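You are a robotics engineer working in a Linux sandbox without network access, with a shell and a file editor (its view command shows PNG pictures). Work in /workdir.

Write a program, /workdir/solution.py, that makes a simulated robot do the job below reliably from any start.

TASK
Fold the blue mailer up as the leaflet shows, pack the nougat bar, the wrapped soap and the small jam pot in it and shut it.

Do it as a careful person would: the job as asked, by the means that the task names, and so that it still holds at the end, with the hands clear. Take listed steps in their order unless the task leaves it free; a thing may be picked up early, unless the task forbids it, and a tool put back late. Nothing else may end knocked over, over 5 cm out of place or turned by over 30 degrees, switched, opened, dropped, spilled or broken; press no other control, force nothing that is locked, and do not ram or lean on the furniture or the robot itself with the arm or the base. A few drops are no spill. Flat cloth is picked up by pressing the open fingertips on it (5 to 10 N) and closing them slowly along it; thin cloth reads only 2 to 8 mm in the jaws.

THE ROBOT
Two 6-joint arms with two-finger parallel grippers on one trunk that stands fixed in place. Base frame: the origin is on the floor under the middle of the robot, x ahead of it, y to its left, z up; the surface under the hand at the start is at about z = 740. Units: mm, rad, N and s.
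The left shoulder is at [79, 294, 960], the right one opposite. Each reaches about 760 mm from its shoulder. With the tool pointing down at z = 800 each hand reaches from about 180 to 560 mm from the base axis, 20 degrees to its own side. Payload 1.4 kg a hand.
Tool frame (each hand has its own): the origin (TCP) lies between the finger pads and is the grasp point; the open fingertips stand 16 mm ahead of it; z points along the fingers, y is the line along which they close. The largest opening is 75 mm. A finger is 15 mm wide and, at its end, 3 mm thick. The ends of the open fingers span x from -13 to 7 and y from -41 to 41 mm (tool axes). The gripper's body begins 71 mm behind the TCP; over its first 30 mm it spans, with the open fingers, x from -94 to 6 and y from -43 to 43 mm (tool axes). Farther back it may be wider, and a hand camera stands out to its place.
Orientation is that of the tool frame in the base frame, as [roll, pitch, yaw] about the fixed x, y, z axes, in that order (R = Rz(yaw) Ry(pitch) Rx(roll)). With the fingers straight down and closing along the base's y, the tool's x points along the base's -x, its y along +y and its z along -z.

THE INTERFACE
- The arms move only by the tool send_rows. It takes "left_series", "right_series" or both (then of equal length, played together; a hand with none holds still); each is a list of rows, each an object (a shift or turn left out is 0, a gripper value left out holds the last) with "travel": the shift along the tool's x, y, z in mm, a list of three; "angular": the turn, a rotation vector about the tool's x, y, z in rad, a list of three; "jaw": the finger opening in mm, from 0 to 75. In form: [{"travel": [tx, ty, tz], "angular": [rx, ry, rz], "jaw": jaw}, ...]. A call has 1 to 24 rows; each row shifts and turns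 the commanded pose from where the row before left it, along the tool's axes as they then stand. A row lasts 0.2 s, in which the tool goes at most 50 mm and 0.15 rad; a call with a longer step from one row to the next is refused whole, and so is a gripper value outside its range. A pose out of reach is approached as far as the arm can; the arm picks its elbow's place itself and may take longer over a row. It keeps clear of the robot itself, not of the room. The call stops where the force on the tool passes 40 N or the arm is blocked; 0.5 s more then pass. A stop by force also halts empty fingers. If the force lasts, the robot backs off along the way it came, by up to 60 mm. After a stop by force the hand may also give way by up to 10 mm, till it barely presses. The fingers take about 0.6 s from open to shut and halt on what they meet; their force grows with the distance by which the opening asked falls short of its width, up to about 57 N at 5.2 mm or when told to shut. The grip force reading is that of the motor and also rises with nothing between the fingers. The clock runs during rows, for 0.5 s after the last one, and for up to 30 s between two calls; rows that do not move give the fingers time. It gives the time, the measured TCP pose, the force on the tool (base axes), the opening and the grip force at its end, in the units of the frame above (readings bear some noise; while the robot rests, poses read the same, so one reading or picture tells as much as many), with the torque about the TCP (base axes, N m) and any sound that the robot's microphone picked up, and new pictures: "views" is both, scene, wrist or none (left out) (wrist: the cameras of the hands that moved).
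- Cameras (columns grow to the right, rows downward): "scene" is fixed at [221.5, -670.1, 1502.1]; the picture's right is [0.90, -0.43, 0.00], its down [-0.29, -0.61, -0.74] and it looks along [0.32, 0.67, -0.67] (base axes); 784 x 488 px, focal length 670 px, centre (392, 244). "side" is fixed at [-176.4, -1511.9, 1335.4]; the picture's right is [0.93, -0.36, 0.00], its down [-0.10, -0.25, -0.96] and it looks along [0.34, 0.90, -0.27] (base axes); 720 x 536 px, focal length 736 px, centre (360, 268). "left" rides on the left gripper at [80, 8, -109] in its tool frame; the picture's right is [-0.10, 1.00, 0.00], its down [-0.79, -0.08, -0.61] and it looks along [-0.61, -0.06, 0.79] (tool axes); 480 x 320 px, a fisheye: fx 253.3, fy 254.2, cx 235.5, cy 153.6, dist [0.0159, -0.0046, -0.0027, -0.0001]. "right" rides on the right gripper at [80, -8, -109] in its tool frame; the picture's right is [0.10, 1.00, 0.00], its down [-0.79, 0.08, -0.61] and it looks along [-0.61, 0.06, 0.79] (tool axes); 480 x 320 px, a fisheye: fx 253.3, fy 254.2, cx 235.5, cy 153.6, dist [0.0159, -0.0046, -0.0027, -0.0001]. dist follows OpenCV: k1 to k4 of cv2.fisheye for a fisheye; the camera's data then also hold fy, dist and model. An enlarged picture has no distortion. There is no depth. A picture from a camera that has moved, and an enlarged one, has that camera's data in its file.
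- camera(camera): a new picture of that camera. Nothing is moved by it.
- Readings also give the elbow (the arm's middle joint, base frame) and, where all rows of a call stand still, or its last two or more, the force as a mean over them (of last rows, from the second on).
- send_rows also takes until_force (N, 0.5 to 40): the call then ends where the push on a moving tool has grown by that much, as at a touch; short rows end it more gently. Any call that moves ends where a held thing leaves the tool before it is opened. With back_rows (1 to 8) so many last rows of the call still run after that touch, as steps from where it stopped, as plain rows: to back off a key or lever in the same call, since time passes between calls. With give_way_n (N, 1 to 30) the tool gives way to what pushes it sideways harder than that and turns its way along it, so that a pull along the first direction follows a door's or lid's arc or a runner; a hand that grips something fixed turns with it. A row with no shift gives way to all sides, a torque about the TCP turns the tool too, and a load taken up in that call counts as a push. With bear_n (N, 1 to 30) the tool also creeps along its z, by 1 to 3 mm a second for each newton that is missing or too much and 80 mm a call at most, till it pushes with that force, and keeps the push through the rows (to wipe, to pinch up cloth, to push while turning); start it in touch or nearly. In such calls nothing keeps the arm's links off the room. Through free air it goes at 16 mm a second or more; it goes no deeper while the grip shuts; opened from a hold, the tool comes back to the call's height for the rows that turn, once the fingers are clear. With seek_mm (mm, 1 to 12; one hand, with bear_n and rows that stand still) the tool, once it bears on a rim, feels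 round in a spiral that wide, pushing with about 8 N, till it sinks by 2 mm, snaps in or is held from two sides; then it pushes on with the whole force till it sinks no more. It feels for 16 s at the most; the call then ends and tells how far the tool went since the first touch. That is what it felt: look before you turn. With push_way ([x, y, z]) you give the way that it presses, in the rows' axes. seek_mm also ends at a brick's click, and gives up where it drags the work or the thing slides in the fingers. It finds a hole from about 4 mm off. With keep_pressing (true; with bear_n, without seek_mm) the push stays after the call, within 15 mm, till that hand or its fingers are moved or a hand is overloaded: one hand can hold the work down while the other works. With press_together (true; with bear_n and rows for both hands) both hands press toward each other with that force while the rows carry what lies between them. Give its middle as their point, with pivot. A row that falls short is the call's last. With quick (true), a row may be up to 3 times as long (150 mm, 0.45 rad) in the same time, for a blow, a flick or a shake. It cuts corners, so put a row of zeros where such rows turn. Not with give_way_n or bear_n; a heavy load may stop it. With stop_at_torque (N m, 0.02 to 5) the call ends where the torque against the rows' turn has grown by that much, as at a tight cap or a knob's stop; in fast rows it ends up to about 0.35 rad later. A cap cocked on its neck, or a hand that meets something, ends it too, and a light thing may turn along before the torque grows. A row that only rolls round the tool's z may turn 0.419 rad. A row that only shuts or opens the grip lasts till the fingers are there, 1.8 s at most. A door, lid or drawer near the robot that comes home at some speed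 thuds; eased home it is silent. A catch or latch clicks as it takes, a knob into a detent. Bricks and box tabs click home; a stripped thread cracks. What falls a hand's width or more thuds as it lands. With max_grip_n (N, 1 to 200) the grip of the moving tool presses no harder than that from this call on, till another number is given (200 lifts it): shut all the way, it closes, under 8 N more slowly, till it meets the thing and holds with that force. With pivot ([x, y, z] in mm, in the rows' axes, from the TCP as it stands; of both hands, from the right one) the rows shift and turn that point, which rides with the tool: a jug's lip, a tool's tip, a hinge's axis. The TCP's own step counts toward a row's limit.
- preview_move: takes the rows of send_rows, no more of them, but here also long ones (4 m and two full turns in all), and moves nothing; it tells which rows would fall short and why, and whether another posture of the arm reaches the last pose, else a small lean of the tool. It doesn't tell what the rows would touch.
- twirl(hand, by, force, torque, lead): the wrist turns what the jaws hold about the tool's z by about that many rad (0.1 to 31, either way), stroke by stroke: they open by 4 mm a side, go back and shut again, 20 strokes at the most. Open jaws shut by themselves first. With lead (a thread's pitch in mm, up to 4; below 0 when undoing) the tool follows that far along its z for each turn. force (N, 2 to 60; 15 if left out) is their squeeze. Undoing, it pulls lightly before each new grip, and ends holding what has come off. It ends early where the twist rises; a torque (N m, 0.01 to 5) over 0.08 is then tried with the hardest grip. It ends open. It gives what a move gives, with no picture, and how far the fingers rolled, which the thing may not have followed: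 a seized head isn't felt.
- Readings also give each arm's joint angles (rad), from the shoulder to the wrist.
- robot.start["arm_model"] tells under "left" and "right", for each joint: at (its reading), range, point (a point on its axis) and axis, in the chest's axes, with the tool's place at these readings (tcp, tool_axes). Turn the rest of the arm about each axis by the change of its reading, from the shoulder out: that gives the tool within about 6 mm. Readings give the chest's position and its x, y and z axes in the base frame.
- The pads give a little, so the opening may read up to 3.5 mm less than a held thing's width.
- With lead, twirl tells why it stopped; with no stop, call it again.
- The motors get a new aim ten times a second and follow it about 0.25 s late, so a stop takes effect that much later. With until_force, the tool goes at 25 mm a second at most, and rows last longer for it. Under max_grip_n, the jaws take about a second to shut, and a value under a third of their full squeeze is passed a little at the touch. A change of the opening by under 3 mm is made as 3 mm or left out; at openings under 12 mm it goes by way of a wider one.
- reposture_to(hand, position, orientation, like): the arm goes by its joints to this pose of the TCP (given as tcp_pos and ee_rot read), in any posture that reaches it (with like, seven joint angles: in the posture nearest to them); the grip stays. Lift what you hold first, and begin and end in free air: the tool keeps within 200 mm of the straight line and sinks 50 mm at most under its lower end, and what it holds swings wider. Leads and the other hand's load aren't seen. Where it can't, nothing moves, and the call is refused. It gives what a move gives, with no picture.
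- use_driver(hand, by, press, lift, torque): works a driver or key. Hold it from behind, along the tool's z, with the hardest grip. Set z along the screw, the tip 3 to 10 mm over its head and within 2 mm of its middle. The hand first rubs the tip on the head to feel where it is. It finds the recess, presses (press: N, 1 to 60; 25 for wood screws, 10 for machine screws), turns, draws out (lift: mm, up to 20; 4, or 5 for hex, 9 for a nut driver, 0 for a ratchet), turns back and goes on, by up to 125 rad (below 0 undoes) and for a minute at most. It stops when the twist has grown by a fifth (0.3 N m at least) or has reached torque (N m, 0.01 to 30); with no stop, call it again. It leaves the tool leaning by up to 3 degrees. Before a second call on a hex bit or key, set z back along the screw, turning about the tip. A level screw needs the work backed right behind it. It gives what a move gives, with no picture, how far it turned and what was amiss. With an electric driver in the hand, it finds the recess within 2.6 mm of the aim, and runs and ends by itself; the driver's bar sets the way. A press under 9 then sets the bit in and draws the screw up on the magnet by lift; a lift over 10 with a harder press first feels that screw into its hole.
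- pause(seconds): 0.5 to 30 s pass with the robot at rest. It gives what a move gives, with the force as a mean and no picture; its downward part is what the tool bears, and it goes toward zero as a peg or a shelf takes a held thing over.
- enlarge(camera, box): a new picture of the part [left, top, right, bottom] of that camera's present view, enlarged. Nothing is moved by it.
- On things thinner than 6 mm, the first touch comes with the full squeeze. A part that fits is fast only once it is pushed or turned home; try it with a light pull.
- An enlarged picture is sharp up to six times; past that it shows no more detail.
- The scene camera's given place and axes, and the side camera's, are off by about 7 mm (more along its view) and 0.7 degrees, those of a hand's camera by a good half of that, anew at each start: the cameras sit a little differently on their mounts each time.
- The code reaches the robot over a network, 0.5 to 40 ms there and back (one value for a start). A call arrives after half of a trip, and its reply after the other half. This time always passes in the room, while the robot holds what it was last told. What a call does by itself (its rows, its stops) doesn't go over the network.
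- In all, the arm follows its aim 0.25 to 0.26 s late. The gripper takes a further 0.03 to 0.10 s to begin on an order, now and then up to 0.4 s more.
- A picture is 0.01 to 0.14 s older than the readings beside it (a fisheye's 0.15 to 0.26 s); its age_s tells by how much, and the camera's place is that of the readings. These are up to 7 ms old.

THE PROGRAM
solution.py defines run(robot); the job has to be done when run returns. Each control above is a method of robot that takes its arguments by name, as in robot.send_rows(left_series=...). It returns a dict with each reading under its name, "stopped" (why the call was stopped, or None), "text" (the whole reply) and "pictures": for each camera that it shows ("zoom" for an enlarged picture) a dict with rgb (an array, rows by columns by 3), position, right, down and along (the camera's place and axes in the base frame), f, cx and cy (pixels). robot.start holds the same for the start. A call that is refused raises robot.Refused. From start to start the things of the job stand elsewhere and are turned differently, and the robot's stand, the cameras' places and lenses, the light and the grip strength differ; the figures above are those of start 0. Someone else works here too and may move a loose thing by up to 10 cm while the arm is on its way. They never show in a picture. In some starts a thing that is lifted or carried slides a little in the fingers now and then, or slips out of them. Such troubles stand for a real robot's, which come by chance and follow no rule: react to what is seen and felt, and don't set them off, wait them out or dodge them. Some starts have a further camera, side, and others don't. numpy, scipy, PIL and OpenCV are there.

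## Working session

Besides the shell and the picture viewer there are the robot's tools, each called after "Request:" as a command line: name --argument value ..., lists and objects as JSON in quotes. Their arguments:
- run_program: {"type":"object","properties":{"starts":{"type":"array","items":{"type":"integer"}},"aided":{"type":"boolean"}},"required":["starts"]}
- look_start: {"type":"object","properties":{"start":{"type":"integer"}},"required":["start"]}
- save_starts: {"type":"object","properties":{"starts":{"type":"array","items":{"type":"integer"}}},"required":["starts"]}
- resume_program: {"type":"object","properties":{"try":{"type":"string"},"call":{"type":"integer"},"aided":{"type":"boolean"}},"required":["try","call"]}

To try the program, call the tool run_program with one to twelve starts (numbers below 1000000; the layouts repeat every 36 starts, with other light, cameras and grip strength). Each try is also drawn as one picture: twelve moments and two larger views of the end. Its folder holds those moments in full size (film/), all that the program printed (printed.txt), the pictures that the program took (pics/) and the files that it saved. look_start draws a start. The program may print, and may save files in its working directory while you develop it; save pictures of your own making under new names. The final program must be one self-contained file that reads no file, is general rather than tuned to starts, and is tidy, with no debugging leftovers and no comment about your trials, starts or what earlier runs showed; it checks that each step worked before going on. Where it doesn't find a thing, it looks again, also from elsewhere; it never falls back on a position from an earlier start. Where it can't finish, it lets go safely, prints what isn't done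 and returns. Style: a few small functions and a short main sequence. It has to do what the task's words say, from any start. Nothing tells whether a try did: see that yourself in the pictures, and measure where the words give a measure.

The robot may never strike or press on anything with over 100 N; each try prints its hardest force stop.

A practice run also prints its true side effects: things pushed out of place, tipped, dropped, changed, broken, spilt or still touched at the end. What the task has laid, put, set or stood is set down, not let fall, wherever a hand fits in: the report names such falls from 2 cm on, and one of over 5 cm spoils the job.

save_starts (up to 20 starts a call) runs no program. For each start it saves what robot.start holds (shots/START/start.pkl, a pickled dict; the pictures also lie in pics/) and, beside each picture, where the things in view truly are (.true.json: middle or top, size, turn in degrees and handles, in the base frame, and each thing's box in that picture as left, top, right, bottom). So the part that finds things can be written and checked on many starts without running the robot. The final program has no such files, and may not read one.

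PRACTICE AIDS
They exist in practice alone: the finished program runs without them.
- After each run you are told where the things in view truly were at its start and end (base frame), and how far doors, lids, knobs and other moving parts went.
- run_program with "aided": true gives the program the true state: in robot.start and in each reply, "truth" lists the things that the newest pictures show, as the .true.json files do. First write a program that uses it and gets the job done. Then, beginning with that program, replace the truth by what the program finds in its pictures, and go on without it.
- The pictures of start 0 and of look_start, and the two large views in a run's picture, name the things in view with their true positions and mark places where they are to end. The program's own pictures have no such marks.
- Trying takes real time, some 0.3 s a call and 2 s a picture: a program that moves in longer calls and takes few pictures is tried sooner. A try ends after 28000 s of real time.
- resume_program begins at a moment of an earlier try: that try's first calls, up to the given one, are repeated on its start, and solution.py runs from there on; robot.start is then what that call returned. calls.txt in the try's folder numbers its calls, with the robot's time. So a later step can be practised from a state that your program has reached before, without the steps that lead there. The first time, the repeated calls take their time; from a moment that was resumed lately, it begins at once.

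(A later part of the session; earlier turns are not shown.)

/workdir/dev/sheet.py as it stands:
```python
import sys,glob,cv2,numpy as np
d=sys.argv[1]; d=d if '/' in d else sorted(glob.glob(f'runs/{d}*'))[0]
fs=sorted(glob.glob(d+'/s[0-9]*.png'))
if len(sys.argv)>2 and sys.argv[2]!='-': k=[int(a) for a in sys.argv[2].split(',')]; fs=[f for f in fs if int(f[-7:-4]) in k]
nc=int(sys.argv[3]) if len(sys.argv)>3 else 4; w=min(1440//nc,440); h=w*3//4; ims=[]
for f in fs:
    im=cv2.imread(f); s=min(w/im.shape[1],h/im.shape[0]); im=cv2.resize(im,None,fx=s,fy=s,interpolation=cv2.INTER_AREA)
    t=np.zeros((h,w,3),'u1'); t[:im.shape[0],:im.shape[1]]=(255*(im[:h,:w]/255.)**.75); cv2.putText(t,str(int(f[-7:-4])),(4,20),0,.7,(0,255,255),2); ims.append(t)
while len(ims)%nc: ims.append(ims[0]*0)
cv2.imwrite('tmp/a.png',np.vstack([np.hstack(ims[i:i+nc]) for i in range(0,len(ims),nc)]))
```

View /workdir/tmp/a.png

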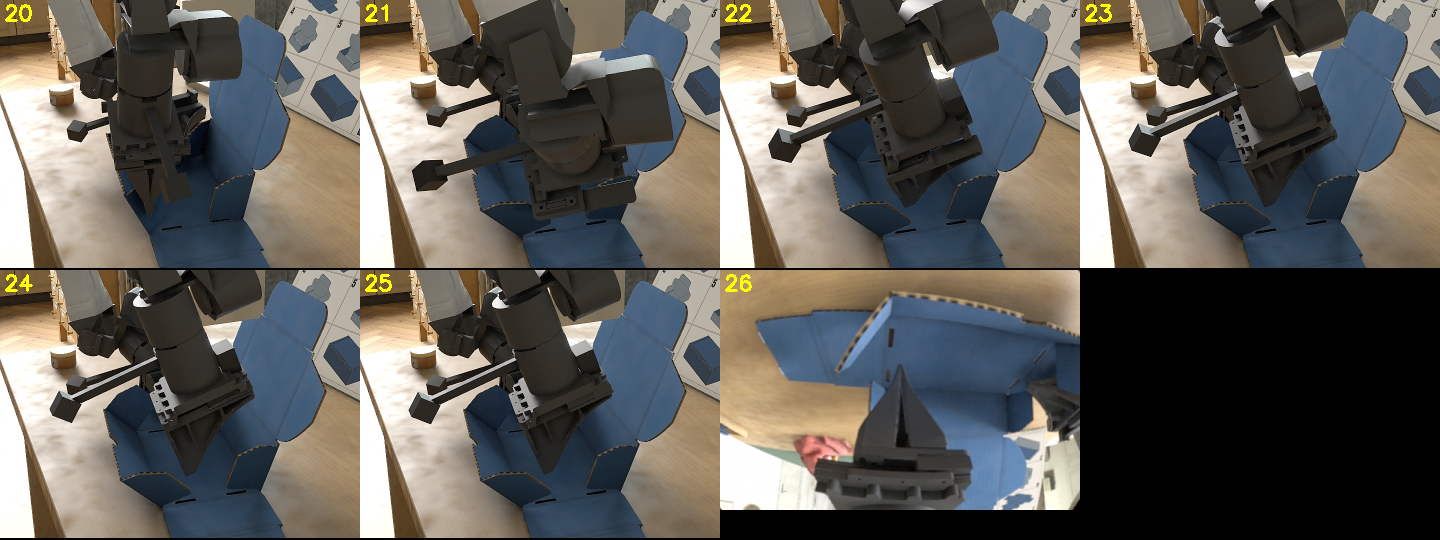

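```bash
cd /workdir; ls; ls dev runs
```

```text
dev
pics
runs
shots
solution.py
start0
tmp
dev:
base0.py
bot.py
bot0.py
calib1.py
calib2.py
calib3.py
calib4.py
chk.py
core.py
help.py
lg.sh
mk.sh
ops.py
ops2.py
sheet.py
vis.py

runs:
003_start0
004_start0
005_start8
006_start1
006_start14
006_start25
007_start1
008_start1
009_start1
010_start1
011_start6
012_start6
013_start6
014_start6
015_start1
016_start1
017_start1
018_start1
019_start6
020_start6
021_start6
022_start6
023_start6
024_start1
025_start1
026_start1
027_start1
028_start1
029_start1
030_start1
031_start1
032_start1
033_start1
034_start1
035_start1
036_start1
```

```bash
cd /workdir; cat dev/core.py dev/bot.py
```

```text
import numpy as np, cv2, pickle, json
from scipy.spatial.transform import Rotation as Rot
np.set_printoptions(precision=1,suppress=True,linewidth=200)
D=np.radians; deg=np.degrees; norm=np.linalg.norm
def vec(*a): return np.array(a,float)
def unit(v): v=np.asarray(v,float); return v/norm(v)
def rv(v): return cv2.Rodrigues(np.asarray(v,float))[0]
def logm(R): return Rot.from_matrix(R).as_rotvec()
def Rz(a): return rv([0,0,a])
def Ry(a): return rv([0,a,0])
def Rx(a): return rv([a,0,0])
def T_(R=None,p=None):
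    T=np.eye(4)
    if R is not None: T[:3,:3]=R
    if p is not None: T[:3,3]=p
    return T
def inv(T): return T_(T[:3,:3].T,-T[:3,:3].T@T[:3,3])
def ap(T,P): return np.asarray(P,float)@T[:3,:3].T+T[:3,3]
def about(p,w):
    R=rv(w); return T_(R,p-R@p)
DOWN=np.diag([-1.,1,-1])
TABLE=740.; TH=2.5
# name: parent, hinge point, hinge axis, outline (flat, mailer frame; z=0 is the mid-plane)
def _panels():
    P={'base':(None,None,None,[(-56.5,-93.3),(56.5,-93.3),(56.5,93.3),(-56.5,93.3)]),
       'front':('base',(-56.5,0),(0,1),[(-56.5,-91),(-56.5,91),(-117.7,91),(-117.7,10),(-111,8),(-107.5,0),(-111,-8),(-117.7,-10),(-117.7,-91)]),
       'back':('base',(56.5,0),(0,-1),[(56.5,-91),(117.7,-91),(117.7,91),(56.5,91)]),
       'lid':('back',(117.7,0),(0,-1),[(117.7,-82),(227.5,-82),(227.5,82),(117.7,82)]),
       'tuck':('lid',(227.5,0),(0,-1),[(227.5,-78),(262,-78),(270,-76),(277,-71),(281,-64),(282.5,-57),(282.5,57),(281,64),(277,71),(270,76),(262,78),(227.5,78)])}
    for n,s in(('L',1),('R',-1)):
        m=lambda pts:[(u,s*v) for u,v in pts]
        ear=[(60.3,89.9),(115.3,89.9),(113.5,118),(100,143.3),(64,143.3),(60.3,139.5)]
        P['fear'+n]=('front',(0,s*89.9),(s,0),m([(-u,v) for u,v in ear]))
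        P['bear'+n]=('back',(0,s*89.9),(s,0),m(ear))
        P['outer'+n]=('base',(0,s*93.3),(s,0),m([(-56.5,93.3),(56.5,93.3),(58,98),(58,154.3),(-58,154.3),(-58,98)]))
        P['top'+n]=('outer'+n,(0,s*154.3),(s,0),m([(-54,154.3),(54,154.3),(54,161.1),(-54,161.1)]))
        P['inner'+n]=('top'+n,(0,s*161.1),(s,0),m([(-54,161.1),(54,161.1),(51,221.3),(-51,221.3)]))
        P['wing'+n]=('lid',(0,s*82),(s,0),m([(121,82),(221,82),(202.5,135),(167,135),(147,122.5),(132,108.5),(124,96)]))
    return P
PANELS=_panels()
def frames(ang):
    F={'base':np.eye(4)}
    for n,(par,p,a,_) in PANELS.items():
        if par: F[n]=F[par]@about(vec(*p,0),vec(*a,0)*D(ang.get(n,0)))
    return F
def box_T(x,y,yaw): return T_(Rz(yaw),[x,y,TABLE+TH/2])
def cam_T(c): return T_(np.stack([c['right'],c['down'],c['along']],1),c['position'])
def project(c,Pc):
    x,y,z=Pc[...,0],Pc[...,1],Pc[...,2]
    if c.get('model')=='fisheye':
        r=np.maximum(np.hypot(x,y),1e-9); t=np.arctan2(r,z); k=c['dist']; t2=t*t
        s=t*(1+t2*(k[0]+t2*(k[1]+t2*(k[2]+t2*k[3]))))/r
    else: s=1/np.maximum(z,1e-3)
    return np.stack([c['cx']+c['f']*x*s,c['cy']+c.get('fy',c['f'])*y*s],-1)
def sample(im,uv):
    uv=np.asarray(uv,'f4')-.5
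    return cv2.remap(im,uv[...,0],uv[...,1],cv2.INTER_LINEAR,borderMode=cv2.BORDER_REPLICATE)
def inside(poly,P):
    poly=np.asarray(poly,float); a=poly; b=np.roll(poly,-1,0); x=P[:,0,None]; y=P[:,1,None]
    c=((a[:,1]>y)!=(b[:,1]>y))&(x<(b[:,0]-a[:,0])*(y-a[:,1])/(b[:,1]-a[:,1]+1e-12)+a[:,0])
    return c.sum(1)%2==1
def outline(step=5):
    out=[]
    for n,(_,_,_,poly) in PANELS.items():
        poly=np.array(poly,float)
        for a,b in zip(poly,np.roll(poly,-1,0)):
            L=norm(b-a); k=int(L//step)
            if k<1: continue
            t=(b-a)/L; nn=vec(t[1],-t[0]); P=a+(b-a)*((np.arange(k)+.5)/k)[:,None]
            if inside(poly,P[:1]+nn*.3)[0]: nn=-nn
            free=np.ones(k,bool)
            for m,(_,_,_,q) in PANELS.items():
                for dd in(1,6): free&=~inside(q,P+nn*dd)
            out+=[(n,*p,*nn) for p in P[free]]
    return [o[0] for o in out],np.array([o[1:3] for o in out]),np.array([o[3:] for o in out])
class Kin:
    def __init__(s,start,h):
        m=start['arm_model'][h]; i=[0,1,3,4,5,6]; o=np.array(start['chest position'])
        s.q0=np.array(m['at'])[i]; s.lim=np.array(m['range'])[i]; s.pt=np.array(m['point'])[i]+o
        s.ax=np.array([unit(a) for a in np.array(m['axis'])[i]])
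        s.T0=T_(Rot.from_matrix(np.array(m['tool_axes']).T).as_matrix(),np.array(m['tcp'])+o)
    def fk(s,q,full=False):
        T=np.eye(4); P=[];A=[]
        for i in range(6):
            P.append(ap(T,s.pt[i])); A.append(T[:3,:3]@s.ax[i]); T=T@about(s.pt[i],s.ax[i]*(q[i]-s.q0[i]))
        T=T@s.T0
        return (T,np.array(P),np.array(A)) if full else T
    def ik(s,T,q):
        q=np.array(q,float)
        for _ in range(40):
            F,P,A=s.fk(q,True); e=np.r_[T[:3,3]-F[:3,3],200*logm(T[:3,:3]@F[:3,:3].T)]
            if norm(e)<.05: break
            J=np.vstack([np.cross(A,F[:3,3]-P).T,200*A.T])
            dq=np.linalg.solve(J.T@J+25*np.eye(6),J.T@e)
            q=np.clip(q+dq*min(1,.5/max(abs(dq).max(),1e-9)),s.lim[:,0],s.lim[:,1])
        return q,norm(e)
def joints(r,h): return np.array(r[h+'_joint angles'])[[0,1,3,4,5,6]]
def read_T(r,h): return T_(Rot.from_euler('xyz',r[h+'_ee_rot']).as_matrix(),r[h+'_tcp_pos'])
LOG=open('log.txt','w')
def log(*a): print(*a,file=LOG,flush=True)
GIVE=1/np.array([200,280,240,20,14,10.])+D(np.array([0,.06,0,.46,.3,0]))
REC=[]
SAG=D(np.array([0,.06,0,.46,.3,0])); 
CAL_SD=np.r_[200*D(np.array([.5,.7,.7,3,2,4])),[200*D(.3)]*3,[6]*3,[200*D(.4)]*3,[10]*3]
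TIP=vec(5,1.5,13.6)
class Hand:
    def __init__(s,start,h):
        s.h=h; s.side=1 if h=='left' else -1; s.K=Kin(start,h); s.cmd=read_T(start,h); s.q=joints(start,h); s.jaw=75
        s.mount=inv(s.cmd)@cam_T(start['pictures'][h]); s.x=np.zeros(18); s.shift=np.zeros(3)
    def sag(s,q):
        T,P,A=s.K.fk(q,True); g=ap(T,[-44,0,-100])*.7+P[5]*.35+P[4]*.45
        return SAG*np.array([np.cross(g-1.5*P[i],[0,0,-9.81e-3])@A[i] for i in range(6)])
    def cam(s,q,x=None,read=None,sag=None):
        x=s.x if x is None else x
        T=s.K.fk(q+x[:6]/200+(s.sag(q) if sag is None else sag))
        T=T@s.mount if read is None else T@inv(s.K.fk(q))@read
        return about(s.K.pt[0],x[12:15]/200)@T_(None,x[15:])@nudge(T,x[6:12])
    def tool_of(s,C): return C@inv(s.mount)@T_(None,s.shift)
    def true(s,r): return s.tool_of(s.cam(joints(r,s.h),read=read_T(r,s.h)@s.mount))
    def loaded(s,C,q,f):
        if not f.any(): return C
        T,P,A=s.K.fk(q,True); tau=np.cross(A,ap(T,[0,0,16])-P)@f/1000
        return s.K.fk(q+tau*GIVE)@inv(T)@C
    def solve(s,T,q):
        C=T
        for _ in range(3):
            q,e=s.K.ik(C,q); C=T@inv(s.tool_of(s.cam(q)))@s.K.fk(q)
        return C,q,e
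def tip_shift(c,T,jaw):
    f=smooth(c,1.); b=blueness(f); found=[]
    P=np.array([[TIP[0],sg*(jaw/2+TIP[1]),TIP[2]] for sg in(-1,1)])
    for u,v in project(c,ap(inv(T),P)).astype(int):
        x0,y0=max(0,u-55),max(0,v-55); w=b[y0:v+75,x0:u+55]
        m=cv2.morphologyEx((w<.55*np.median(w[:12])).astype('u1'),cv2.MORPH_OPEN,np.ones((3,3),'u1'))
        lab=cv2.connectedComponents(m)[1]; ids=lab[-1][lab[-1]>0]
        if not len(ids): return None
        ys,xs=np.nonzero(lab==np.bincount(ids).argmax()); top=ys.min()
        found.append([x0+xs[ys<top+5].mean()+.5,y0+top])
    res=lambda x:(project(c,ap(inv(T),P+x))-found).ravel()
    x,_=gn(res,np.zeros(3)); log('  tips',x,res(x))
    return x if abs(res(x)).max()<3 and norm(x)<14 else None
class Bot:
    def __init__(s,robot):
        s.r=robot; s.last=robot.start; s.H={h:Hand(robot.start,h) for h in('left','right')}; s.obs=[]; s.box=None; s.n=0; s.cams=robot.start['pictures']
    def pose(s,h): return s.H[h].true(s.last)
    def aim(s,h):
        H=s.H[h]
        if getattr(H,'goal',None) is not None: return H.goal
        q,_=H.K.ik(H.cmd,H.q); return H.tool_of(H.cam(q))
    def run(s,paths,jaw={},step=40,turn=.12,push={},**kw):
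        """paths: hand -> list of true poses (same length); played together"""
        cur={h:s.aim(h) for h in paths}; seq={h:[] for h in paths}; js={h:[] for h in jaw}
        for k in range(len(next(iter(paths.values())))):
            n=2 if k==0 and any(norm(getattr(s.H[h],'push',0)-np.array(push.get(h,0)))>1 for h in paths) else 1
            for h in paths:
                E=inv(cur[h])@paths[h][k]; n=max(n,int(np.ceil(max(norm(E[:3,3])/step,norm(logm(E[:3,:3]))/turn))))
            for h in paths:
                A,B=cur[h],paths[h][k]; w=logm(A[:3,:3].T@B[:3,:3])
                seq[h]+=[T_(A[:3,:3]@rv(w*i/n),A[:3,3]+(B-A)[:3,3]*i/n) for i in range(1,n+1)]; cur[h]=B
                if h in jaw: js[h]+=list(np.linspace(jaw[h][max(k-1,0)],jaw[h][k],n+1)[1:]) if np.ndim(jaw[h]) else [jaw[h]]*n
        N=len(seq[h]); F0={h:getattr(s.H[h],'push',np.zeros(3)) for h in paths}
        for h in paths: s.H[h].push=np.array(push.get(h,np.zeros(3)),float)
        for i in range(0,N,24):
            args={}
            for h in paths:
                H=s.H[h]; rows=[]
                for j,T in enumerate(seq[h][i:i+24]):
                    C,H.q,e=H.solve(T,H.q); f=F0[h]+(H.push-F0[h])*min(1,(i+j+1)/min(N,3)); C=H.loaded(C,H.q,f); E=inv(H.cmd)@C; H.cmd=C; H.goal=T
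                    if e>2: log('  unreachable',h,T[:3,3],round(e,1),H.q)
                    rows.append({'travel':E[:3,3].tolist(),'angular':logm(E[:3,:3]).tolist(),**({'jaw':float(js[h][i+j])} if h in jaw else {})})
                args[h+'_series']=rows
            s.last=s.r.send_rows(**args,**(kw if i+24>=N else {k:v for k,v in kw.items() if k!='views'})); s.n+=1
            extra=[l for l in s.last['text'].split('\n') if not any(k in l for k in('clock','tcp_pos','ee_rot','_force','mean force','_torque','grip_width','joint angles','elbow','allow a turn','chest'))]
            if extra: log('   TEXT',extra)
            if s.last['stopped'] or 'out of reach' in s.last['text']:
                for h in paths: s.H[h].cmd=read_T(s.last,h); s.H[h].q=joints(s.last,h); s.H[h].goal=None; s.H[h].push=np.zeros(3)
                break
        for h in paths:
            if h in jaw: s.H[h].jaw=js[h][-1]
            REC.append((h,s.H[h].K.ik(s.H[h].cmd,s.H[h].q)[0],joints(s.last,h),s.last[h+'_contact_force'],s.last[h+'_wrist_torque'],s.last['stopped'])); pickle.dump(REC,open('rec.pkl','wb'))
            M=s.pose(h); B=inv(s.B()) if s.box is not None else np.eye(4)
            log(s.n,h[0],s.last['clock'],'to',ap(B@cur[h],[0,0,16])+[0,0,TH/2],'err',B[:3,:3]@(M-cur[h])[:3,3],'F',B[:3,:3]@s.last[h+'_contact_force'],'w',s.last[h+'_grip_width'],s.last['stopped'] or '',s.last.get('sound',''),'|',truth(s.last) if h==list(paths)[-1] else '')
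        return s.last
    def go(s,h,*Ts,jaw=None,push=(0,0,0),**kw): return s.run({h:list(Ts) or [s.aim(h)]},{} if jaw is None else {h:jaw},push={h:s.B()[:3,:3]@push if s.box is not None else push},**kw)
    def B(s): return box_T(*s.box)
    def cam(s,h,r): return s.H[h].cam(joints(r,h),read=cam_T(r['pictures'][h]))
    def observe_flat(s,h,r):
        c=r['pictures'][h]; T=s.cam(h,r); box=s.box
        if sum(o[0]==h for o in s.obs)<2: box=find_blank([(c,T)],s.box[2]+D(np.arange(-10,10.1,2)),s.box)[1:]
        fit=fit_flat(c,inv(box_T(*box))@T)
        if fit is None: log('no fit',h); return False
        q=joints(r,h); cov=np.linalg.inv(fit[1])*.4+np.diag([.6]*3+[.7]*3)**2
        s.obs.append((h,q,cam_T(c),s.H[h].sag(q),fit[0],np.linalg.cholesky(np.linalg.inv(cov)).T))
        def res(X,raw=False):
            out=[]; Bi=inv(box_T(X[0],X[1],X[2]/200))
            for h,q,rd,sg,M,W in s.obs:
                E=inv(M)@Bi@s.H[h].cam(q,X[3:21] if h=='left' else X[21:],rd,sg); e=np.r_[200*logm(E[:3,:3]),E[:3,3]]; out+=list(e if raw else W@e)
            return np.array(out) if raw else np.r_[out,X[3:]/np.tile(CAL_SD,2)]
        X=np.r_[s.box[:2],s.box[2]*200,s.H['left'].x,s.H['right'].x]; e0=res(X,True)[-6:]
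        X,_=gn(res,X,2); s.box=vec(X[0],X[1],X[2]/200); s.H['left'].x=X[3:21]; s.H['right'].x=X[21:]
        log('  cal',h,'pre',e0,'post',res(X,True)[-6:],'box',s.box[:2],round(deg(s.box[2]),2)); return True
def tool_R(az,lean=0,side=0,roll=0): return Rz(az)@Ry(-D(lean))@Rx(D(side))@Rz(D(roll))@DOWN
def calibrate(b):
    st=b.r.start; sc,*box=find_blank([(c,cam_T(c)) for c in st['pictures'].values()],D(np.arange(-70,71,3))); b.box=np.array(box); log('blank',sc,box)
    for h in('left','right'): b.observe_flat(h,st)
    for h,o in(('right','left'),('left','right')):
        H=b.H[h]; b.go(o,T_(DOWN,[270,-H.side*330,960])); c=ap(b.B(),[30,0,0]); d=c[:2]-H.K.pt[0][:2]; az=np.arctan2(d[1],d[0])
        for lean,side,roll,z in((10,0,0,170),(10,20,70,120),(35,0,60,130),(40,-15,-10,90),(30,10,-70,130),(0,-20,-70,110),(0,0,0,70)):
            for extra in range(0,60,5):
                R=tool_R(az,lean+extra,side,roll); T=T_(R,c+[0,0,z]-R@[0,0,1]*[1,1,0]*z)
                if H.K.ik(T,H.q)[1]<1: break
            b.go(h,T); r=b.go(h,views='wrist'); b.observe_flat(h,r)
        z=b.r.enlarge(camera=h,box=[150,90,330,170])['pictures']['zoom']; b.n+=1
        H.shift=tip_shift(z,inv(read_T(r,h))@cam_T(z),r[h+'_grip_width'])
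        b.go(h,T_(DOWN,[290,H.side*250,950]))
def save(b,name):
    pickle.dump({'H':{h:dict(H.__dict__,K=dict(H.K.__dict__)) for h,H in b.H.items()},'rest':{k:v for k,v in b.__dict__.items() if k not in('r','H','last','obs')}},open(name+'.pkl','wb')); log('SAVED',name,'at call',b.n)
def load(robot,path):
    d=pickle.load(open('/workdir/runs/'+path+'.pkl','rb')); b=Bot.__new__(Bot); b.__dict__.update(d['rest']); b.r=robot; b.last=robot.start; b.H={}
    for h,v in d['H'].items():
        H=b.H[h]=Hand.__new__(Hand); H.__dict__.update(v); H.K=Kin.__new__(Kin); H.K.__dict__.update(v['K'])
    return b
def truth(r):
    sh=lambda n:''.join(w[0] for w in n.split()[2:])
    return ' '.join(f"{sh(t['name'])}={t['now']:.0f}" for t in r.get('truth',[]) if 'now' in t and abs(t['now'])>.5)+' '+' '.join(f"{t['name'][:6]}{t['centre']} yaw{t['yaw']} tilt{t['tilt']}" for t in r.get('truth',[]) if t['name']=='blue mailer')
def snap(b,cam='side',half=170,at=(0,0,40)):
    c=b.cams[cam]; P=ap(b.B(),at); u,v=project(c,ap(inv(cam_T(c)),P)); k=half*c['f']/norm(P-c['position']); H,W=c['rgb'].shape[:2]
    r=b.r.enlarge(camera=cam,box=[max(0,int(u-k*W/H)),max(0,int(v-k)),min(W,int(u+k*W/H)),min(H,int(v+k))]); b.n+=1
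    b.k=getattr(b,'k',0)+1; cv2.imwrite(f's{b.k:03d}.png',r['pictures']['zoom']['rgb'][...,::-1]); log('   SNAP',b.k,truth(r)); return r
```

```bash
cd /workdir; cat dev/help.py dev/ops.py dev/chk.py dev/mk.sh dev/lg.sh
```

```text
U,V,Z=np.eye(3)
def at(R,pt,P): return T_(R,np.asarray(P,float)-R@np.asarray(pt,float))
def facing(z,x):
    z=unit(z); x=unit(np.asarray(x,float)-z*(z@x)); return np.stack([x,np.cross(z,x),z],1)
def pad(sg,w): return vec(-1.5,sg*w/2,16)
END=vec(-1.5,0,16)
def mv(b,h,*Ts,**kw): return b.go(h,*[b.B()@T for T in Ts],**kw)
def wsnap(b,h,box=None):
    r=b.r.enlarge(camera=h,box=box) if box else b.r.camera(camera=h); b.n+=1
    b.k=getattr(b,'k',0)+1; cv2.imwrite(f's{b.k:03d}.png',r['pictures']['zoom' if box else h]['rgb'][...,::-1]); log('   SNAP',b.k,truth(r)); return r
def ang(r,name):
    for t in r.get('truth',[]):
        if t['name']=='blue mailer '+name: return t['now']
def tbox(r):
    t=[t for t in r.get('truth',[]) if t['name']=='blue mailer']
    return vec(*t[0]['centre'][:2],D(t[0]['yaw']+90)) if t else None
def tsync(b,cam='scene'):
    r=b.r.camera(camera=cam); b.n+=1; t=tbox(r)
    if t is not None:
        if not hasattr(b,'toff'): b.toff=b.box-t
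        b.box=t+b.toff
    log('   T',truth(r)); return r
def panel(name,**a): return frames(a)[name]
def tcentre(r,name='blue mailer'):
    return next((vec(*t['centre']) for t in r.get('truth',[]) if t['name']==name),None)
def keep(b,name):
    """dev: both wrist pictures with poses and truth, for offline work"""
    out={}
    for h in b.H:
        r=wsnap(b,h); r={**b.last,**r}; out[h]=(r['pictures'][h],b.cam(h,r),b.pose(h),r.get('truth'))
    pickle.dump(out,open(name+'.pics.pkl','wb'))
def toggle(b,h,v,amax):
    R=lambda a:Ry(D(a))@facing(-Z,-V); p=vec(-47,v,TH/2); P=-25*Z
    mv(b,h,at(R(-2),pad(-1,72),p+28*Z),at(R(-2),pad(-1,72),p+4*Z),jaw=72)
    mv(b,h,at(R(-2),pad(-1,72),p),step=2,push=P)
    w=mv(b,h,*[at(R(-2),pad(-1,72),p+U*k) for k in(.2,.4,.6)],jaw=0,max_grip_n=10,push=P)[h+'_grip_width']; p=p-U*(72-w)/2
    mv(b,h,*[at(R(a),pad(-1,w),p) for a in np.linspace(0,amax,8)[1:]],push=P)
    b.go(h,jaw=75,push=P,max_grip_n=200); mv(b,h,at(R(5),pad(-1,w),p+40*Z))
def wall_grip(r,v,gam=0): return at(Rz(D(gam))@facing(U,-V),END,(-56.5-r,v,0))
def fork(b,h,v,rest,lean=20):
    R=Ry(-D(lean))@facing(-Z,-V); edge=lambda a:ap(panel('front',front=a),[-117.7,v,-TH/2])
    d=(edge(rest)[2]+TH/2-2)/np.cos(D(lean)); pose=lambda a,w:at(R,pad(1,w)-d*Z,edge(a)); w=lambda a:d*np.tan(D(90-lean-a))+TH
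    w0=w(rest)+8
    mv(b,h,T_(None,[-7,0,30])@pose(rest,w0),T_(None,[-7,0,1])@pose(rest,w0),jaw=w0); mv(b,h,pose(rest,w0-4),step=4)
    mv(b,h,*[pose(a,w(a)) for a in np.linspace(rest,rest+3,5)],jaw=0,max_grip_n=12,push=-5*Z)
    mv(b,h,*[pose(a,w(a)) for a in np.linspace(rest+3,rest+13,5)[1:]],push=-5*Z)
    mv(b,h,*[pose(a,w(a)) for a in np.linspace(rest+13,90-lean,9)[1:]],jaw=0,max_grip_n=200,push=-6*Z)
    mv(b,h,panel('front',front=88)@wall_grip(63-d,v),push=-4*Z)
    mv(b,h,*[panel('front',front=88)@wall_grip(r,v) for r in np.linspace(62-d,24,7)],jaw=9)
    mv(b,h,panel('front',front=88)@wall_grip(24.2,v),jaw=0)
FINGER=np.array([(x,sg*t,z) for z,t,xs in((16,3,(5,-8)),(5,4.5,(6,-17)),(-5,6,(6.5,-25)),(-15,7.5,(7,-34)),(-25,9,(8,-45)),(-37,13,(9,-60))) for x in xs for sg in(1,-1)],float)
def ear_path(R,wall,ang,s,r,angles,rho=38):
    sg=-1 if wall=='front' else 1; F=panel(wall,**{wall:ang}); out=[]
    P=(FINGER-END)@R.T@F[:3,:3]; P=P[r+sg*P[:,0]<57]
    for e in angles:
        e=D(e); n=vec(0,-s*np.sin(e),np.cos(e)); p=P[(P@n).argmax()]
        out.append(at(R,END,ap(F,vec(sg*(56.5+r),s*(89.9+rho*np.cos(e)),rho*np.sin(e))-n*TH/2-p*[0,1,1])))
    return out
def leaning(back,side,cam): return facing(vec(np.tan(D(back)),-np.tan(D(side)),-1),cam)
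def straddle(s,side,lean): return Rx(-s*D(side))@Ry(-D(lean))@facing(-Z,-U)
def rod(s,az,pitch):
    a,p=D(az),D(pitch); return facing(vec(np.sin(a)*np.cos(p),-s*np.cos(a)*np.cos(p),-np.sin(p)),vec(-np.cos(a),-s*np.sin(a),0))
def notch(s,pitch=12,depth=17): return [at(rod(s,20,pitch),END,(u,s*(89.9-depth),z+1)) for u,z in((38,95),(38,62),(30,60),(20,56),(10,51),(0,46))]
def back_ear(s,wall,az,pitch,r):
    way=((0,-22,172),(0,-16,124),(.05,2,127),(.2,20,122),(.5,34,106),(.75,37,86),(.9,29,64),(1,18,55),(1,10,52),(1,5,52))
    return [at(rod(s,25+k*(az-25),32+k*(pitch-32)),END,ap(panel('back',back=wall),(56.5+r,s*v,n))) for k,n,v in way]
def caliper(s,fold,u,lean,low=32):
    f=D(fold); rho=np.interp(fold,(90,165),(45,61-low)); inner=vec(93.3-6.8*np.sin(f/2),61+6.8*np.cos(f/2))+rho*vec(-np.sin(f),np.cos(f))+TH/2*vec(np.cos(f),np.sin(f))
    d=vec(94.6,low)-inner; c=inner+d/2
    return at(straddle(s,deg(np.arctan2(-d[1],d[0])),lean),END,(u,s*c[0],c[1])),norm(d)
def raise_side(s,u,lean):
    T,w=caliper(s,70,u,lean); way=((198,35,0),(180,62,0),(152,88,0),(120,98,w/2),(95,106,w),(72,105,w),(56,94,w))
    return [at(T[:3,:3],pad(-s,k),(u,s*v,z)) for v,z,k in way]+[T],[k for _,_,k in way]+[w]
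def front_ear(s,side,r=32):
    R=leaning(0,s*side,s*V); rear=np.sign(R[0,1]); way=((-74,125,44),(-50,127,44),(-33,120,44),(-21,104,44),(-19,85,44),(-26,68,38),(-38,58,24),(-50,56,10))
    return [at(R,pad(rear,w),(u,s*v,r)) for u,v,w in way],[w for *_,w in way]
for f in('core','help','ops'): exec(open(f'/workdir/dev/{f}.py').read())
from scipy.spatial import ConvexHull
_st=pickle.load(open('/workdir/shots/1/start.pkl','rb')); KS={h:Kin(_st,h) for h in('left','right')}
def _box(x,y,z): return np.array([(a,b,c) for a in x for b in y for c in z],float)
def parts(w):
    P={}
    for sg in(1,-1):
        P['f+' if sg>0 else 'f-']=np.array([(x,sg*(w/2+y),z) for z,t,xs in((16,3,(5,-8)),(-11,7,(7,-30)),(-30,10,(8,-50))) for x in xs for y in(0,t)])
        P['g+' if sg>0 else 'g-']=np.array([(x,sg*(w/2+y),z) for z,t,xs in((-30,10,(8,-50)),(-50,18,(10,-90)),(-55,18,(10,-90))) for x in xs for y in(0,t)])
    P['body']=_box((-100,10),(-45,45),(-55,-85)); P['cyl']=_box((-76,-12),(-32,32),(-85,-200)); P['cam']=_box((70,100),(-22,22),(-97,-127))
    P['bar']=np.array([(x,y,z+k) for x,z in((0,-85),(85,-112)) for y in(-14,14) for k in(-5,5)],float)
    return P
_G={}
for n,(_,_,_,poly) in PANELS.items():
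    p=np.array(poly,float); g=np.stack(np.meshgrid(np.arange(p[:,0].min(),p[:,0].max(),4),np.arange(p[:,1].min(),p[:,1].max(),4)),-1).reshape(-1,2)
    g=np.vstack([g[inside(p,g)]]+[np.linspace(a,b,int(norm(b-a)/2)+2) for a,b in zip(p,np.roll(p,-1,0))]); _G[n]=np.c_[g,0*g[:,0]]
def near(T,w,ang,lim=8,table=True):
    F=frames(ang); out={}
    for pn,P in parts(w).items():
        eq=ConvexHull(P).equations
        for n in PANELS:
            d=(ap(inv(T)@F[n],_G[n])@eq[:,:3].T+eq[:,3]).max(1).min()-TH/2
            if d<lim: out[pn+':'+n]=round(d)
        d=ap(T,P)[:,2].min()+TH/2
        if table and d<lim: out[pn+':table']=round(d)
    return out
def reach(h,T):
    K=KS[h]; d=T[:2,3]-K.pt[0][:2]; best=None
    for q in(vec(-np.arctan2(d[1],d[0]),1,1.2,.5,1.57,0),K.q0):
        q,e=K.ik(T,q)
        if best is None or e<best[1]: best=q,e
    q,e=best; m=np.minimum(q-K.lim[:,0],K.lim[:,1]-q); return f'e{e:.0f}' if e>1 else f'q{m.argmin()+1}:{m.min():.2f}'
def pushed(T,w,ang,name,e0):
    eqs=[ConvexHull(P).equations for P in parts(w).values()]
    for e in np.arange(e0,181,2):
        Q=ap(inv(T)@frames({**ang,name:e})[name],_G[name])
        if min((Q@eq[:,:3].T+eq[:,3]).max(1).min() for eq in eqs)>TH/2: return e
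    return 999
def margin(h,Ts):
    K=KS[h]; d=Ts[0][:2,3]-K.pt[0][:2]; q=vec(-np.arctan2(d[1],d[0]),1,1.2,.5,1.57,0); worst=(9,0)
    for T in Ts:
        q,e=K.ik(T,q); m=np.minimum(q-K.lim[:,0],K.lim[:,1]-q); worst=min(worst,(m.min()-e/100,m.argmin()+1))
    return f'{worst[0]:5.2f}q{worst[1]}'
cd /workdir; cat dev/core.py dev/vis.py dev/bot.py dev/help.py dev/ops.py - > solution.py
cd /workdir; d=$(ls -dt runs/* | head -1); echo $d; tr -s ' ' < $d/log.txt | sed -E "s/ [a-z]+=-?[0-3]\b//g; s/blue m//; s/\.0([], ])/\1/g; s/ stopped in row.*\|/ STOP |/; s/\[ /[/g" | cut -c1-${1:-190} | grep -vE "${2:-SNAP}"; python3 dev/sheet.py $d ${3:--} ${4:-4}
```

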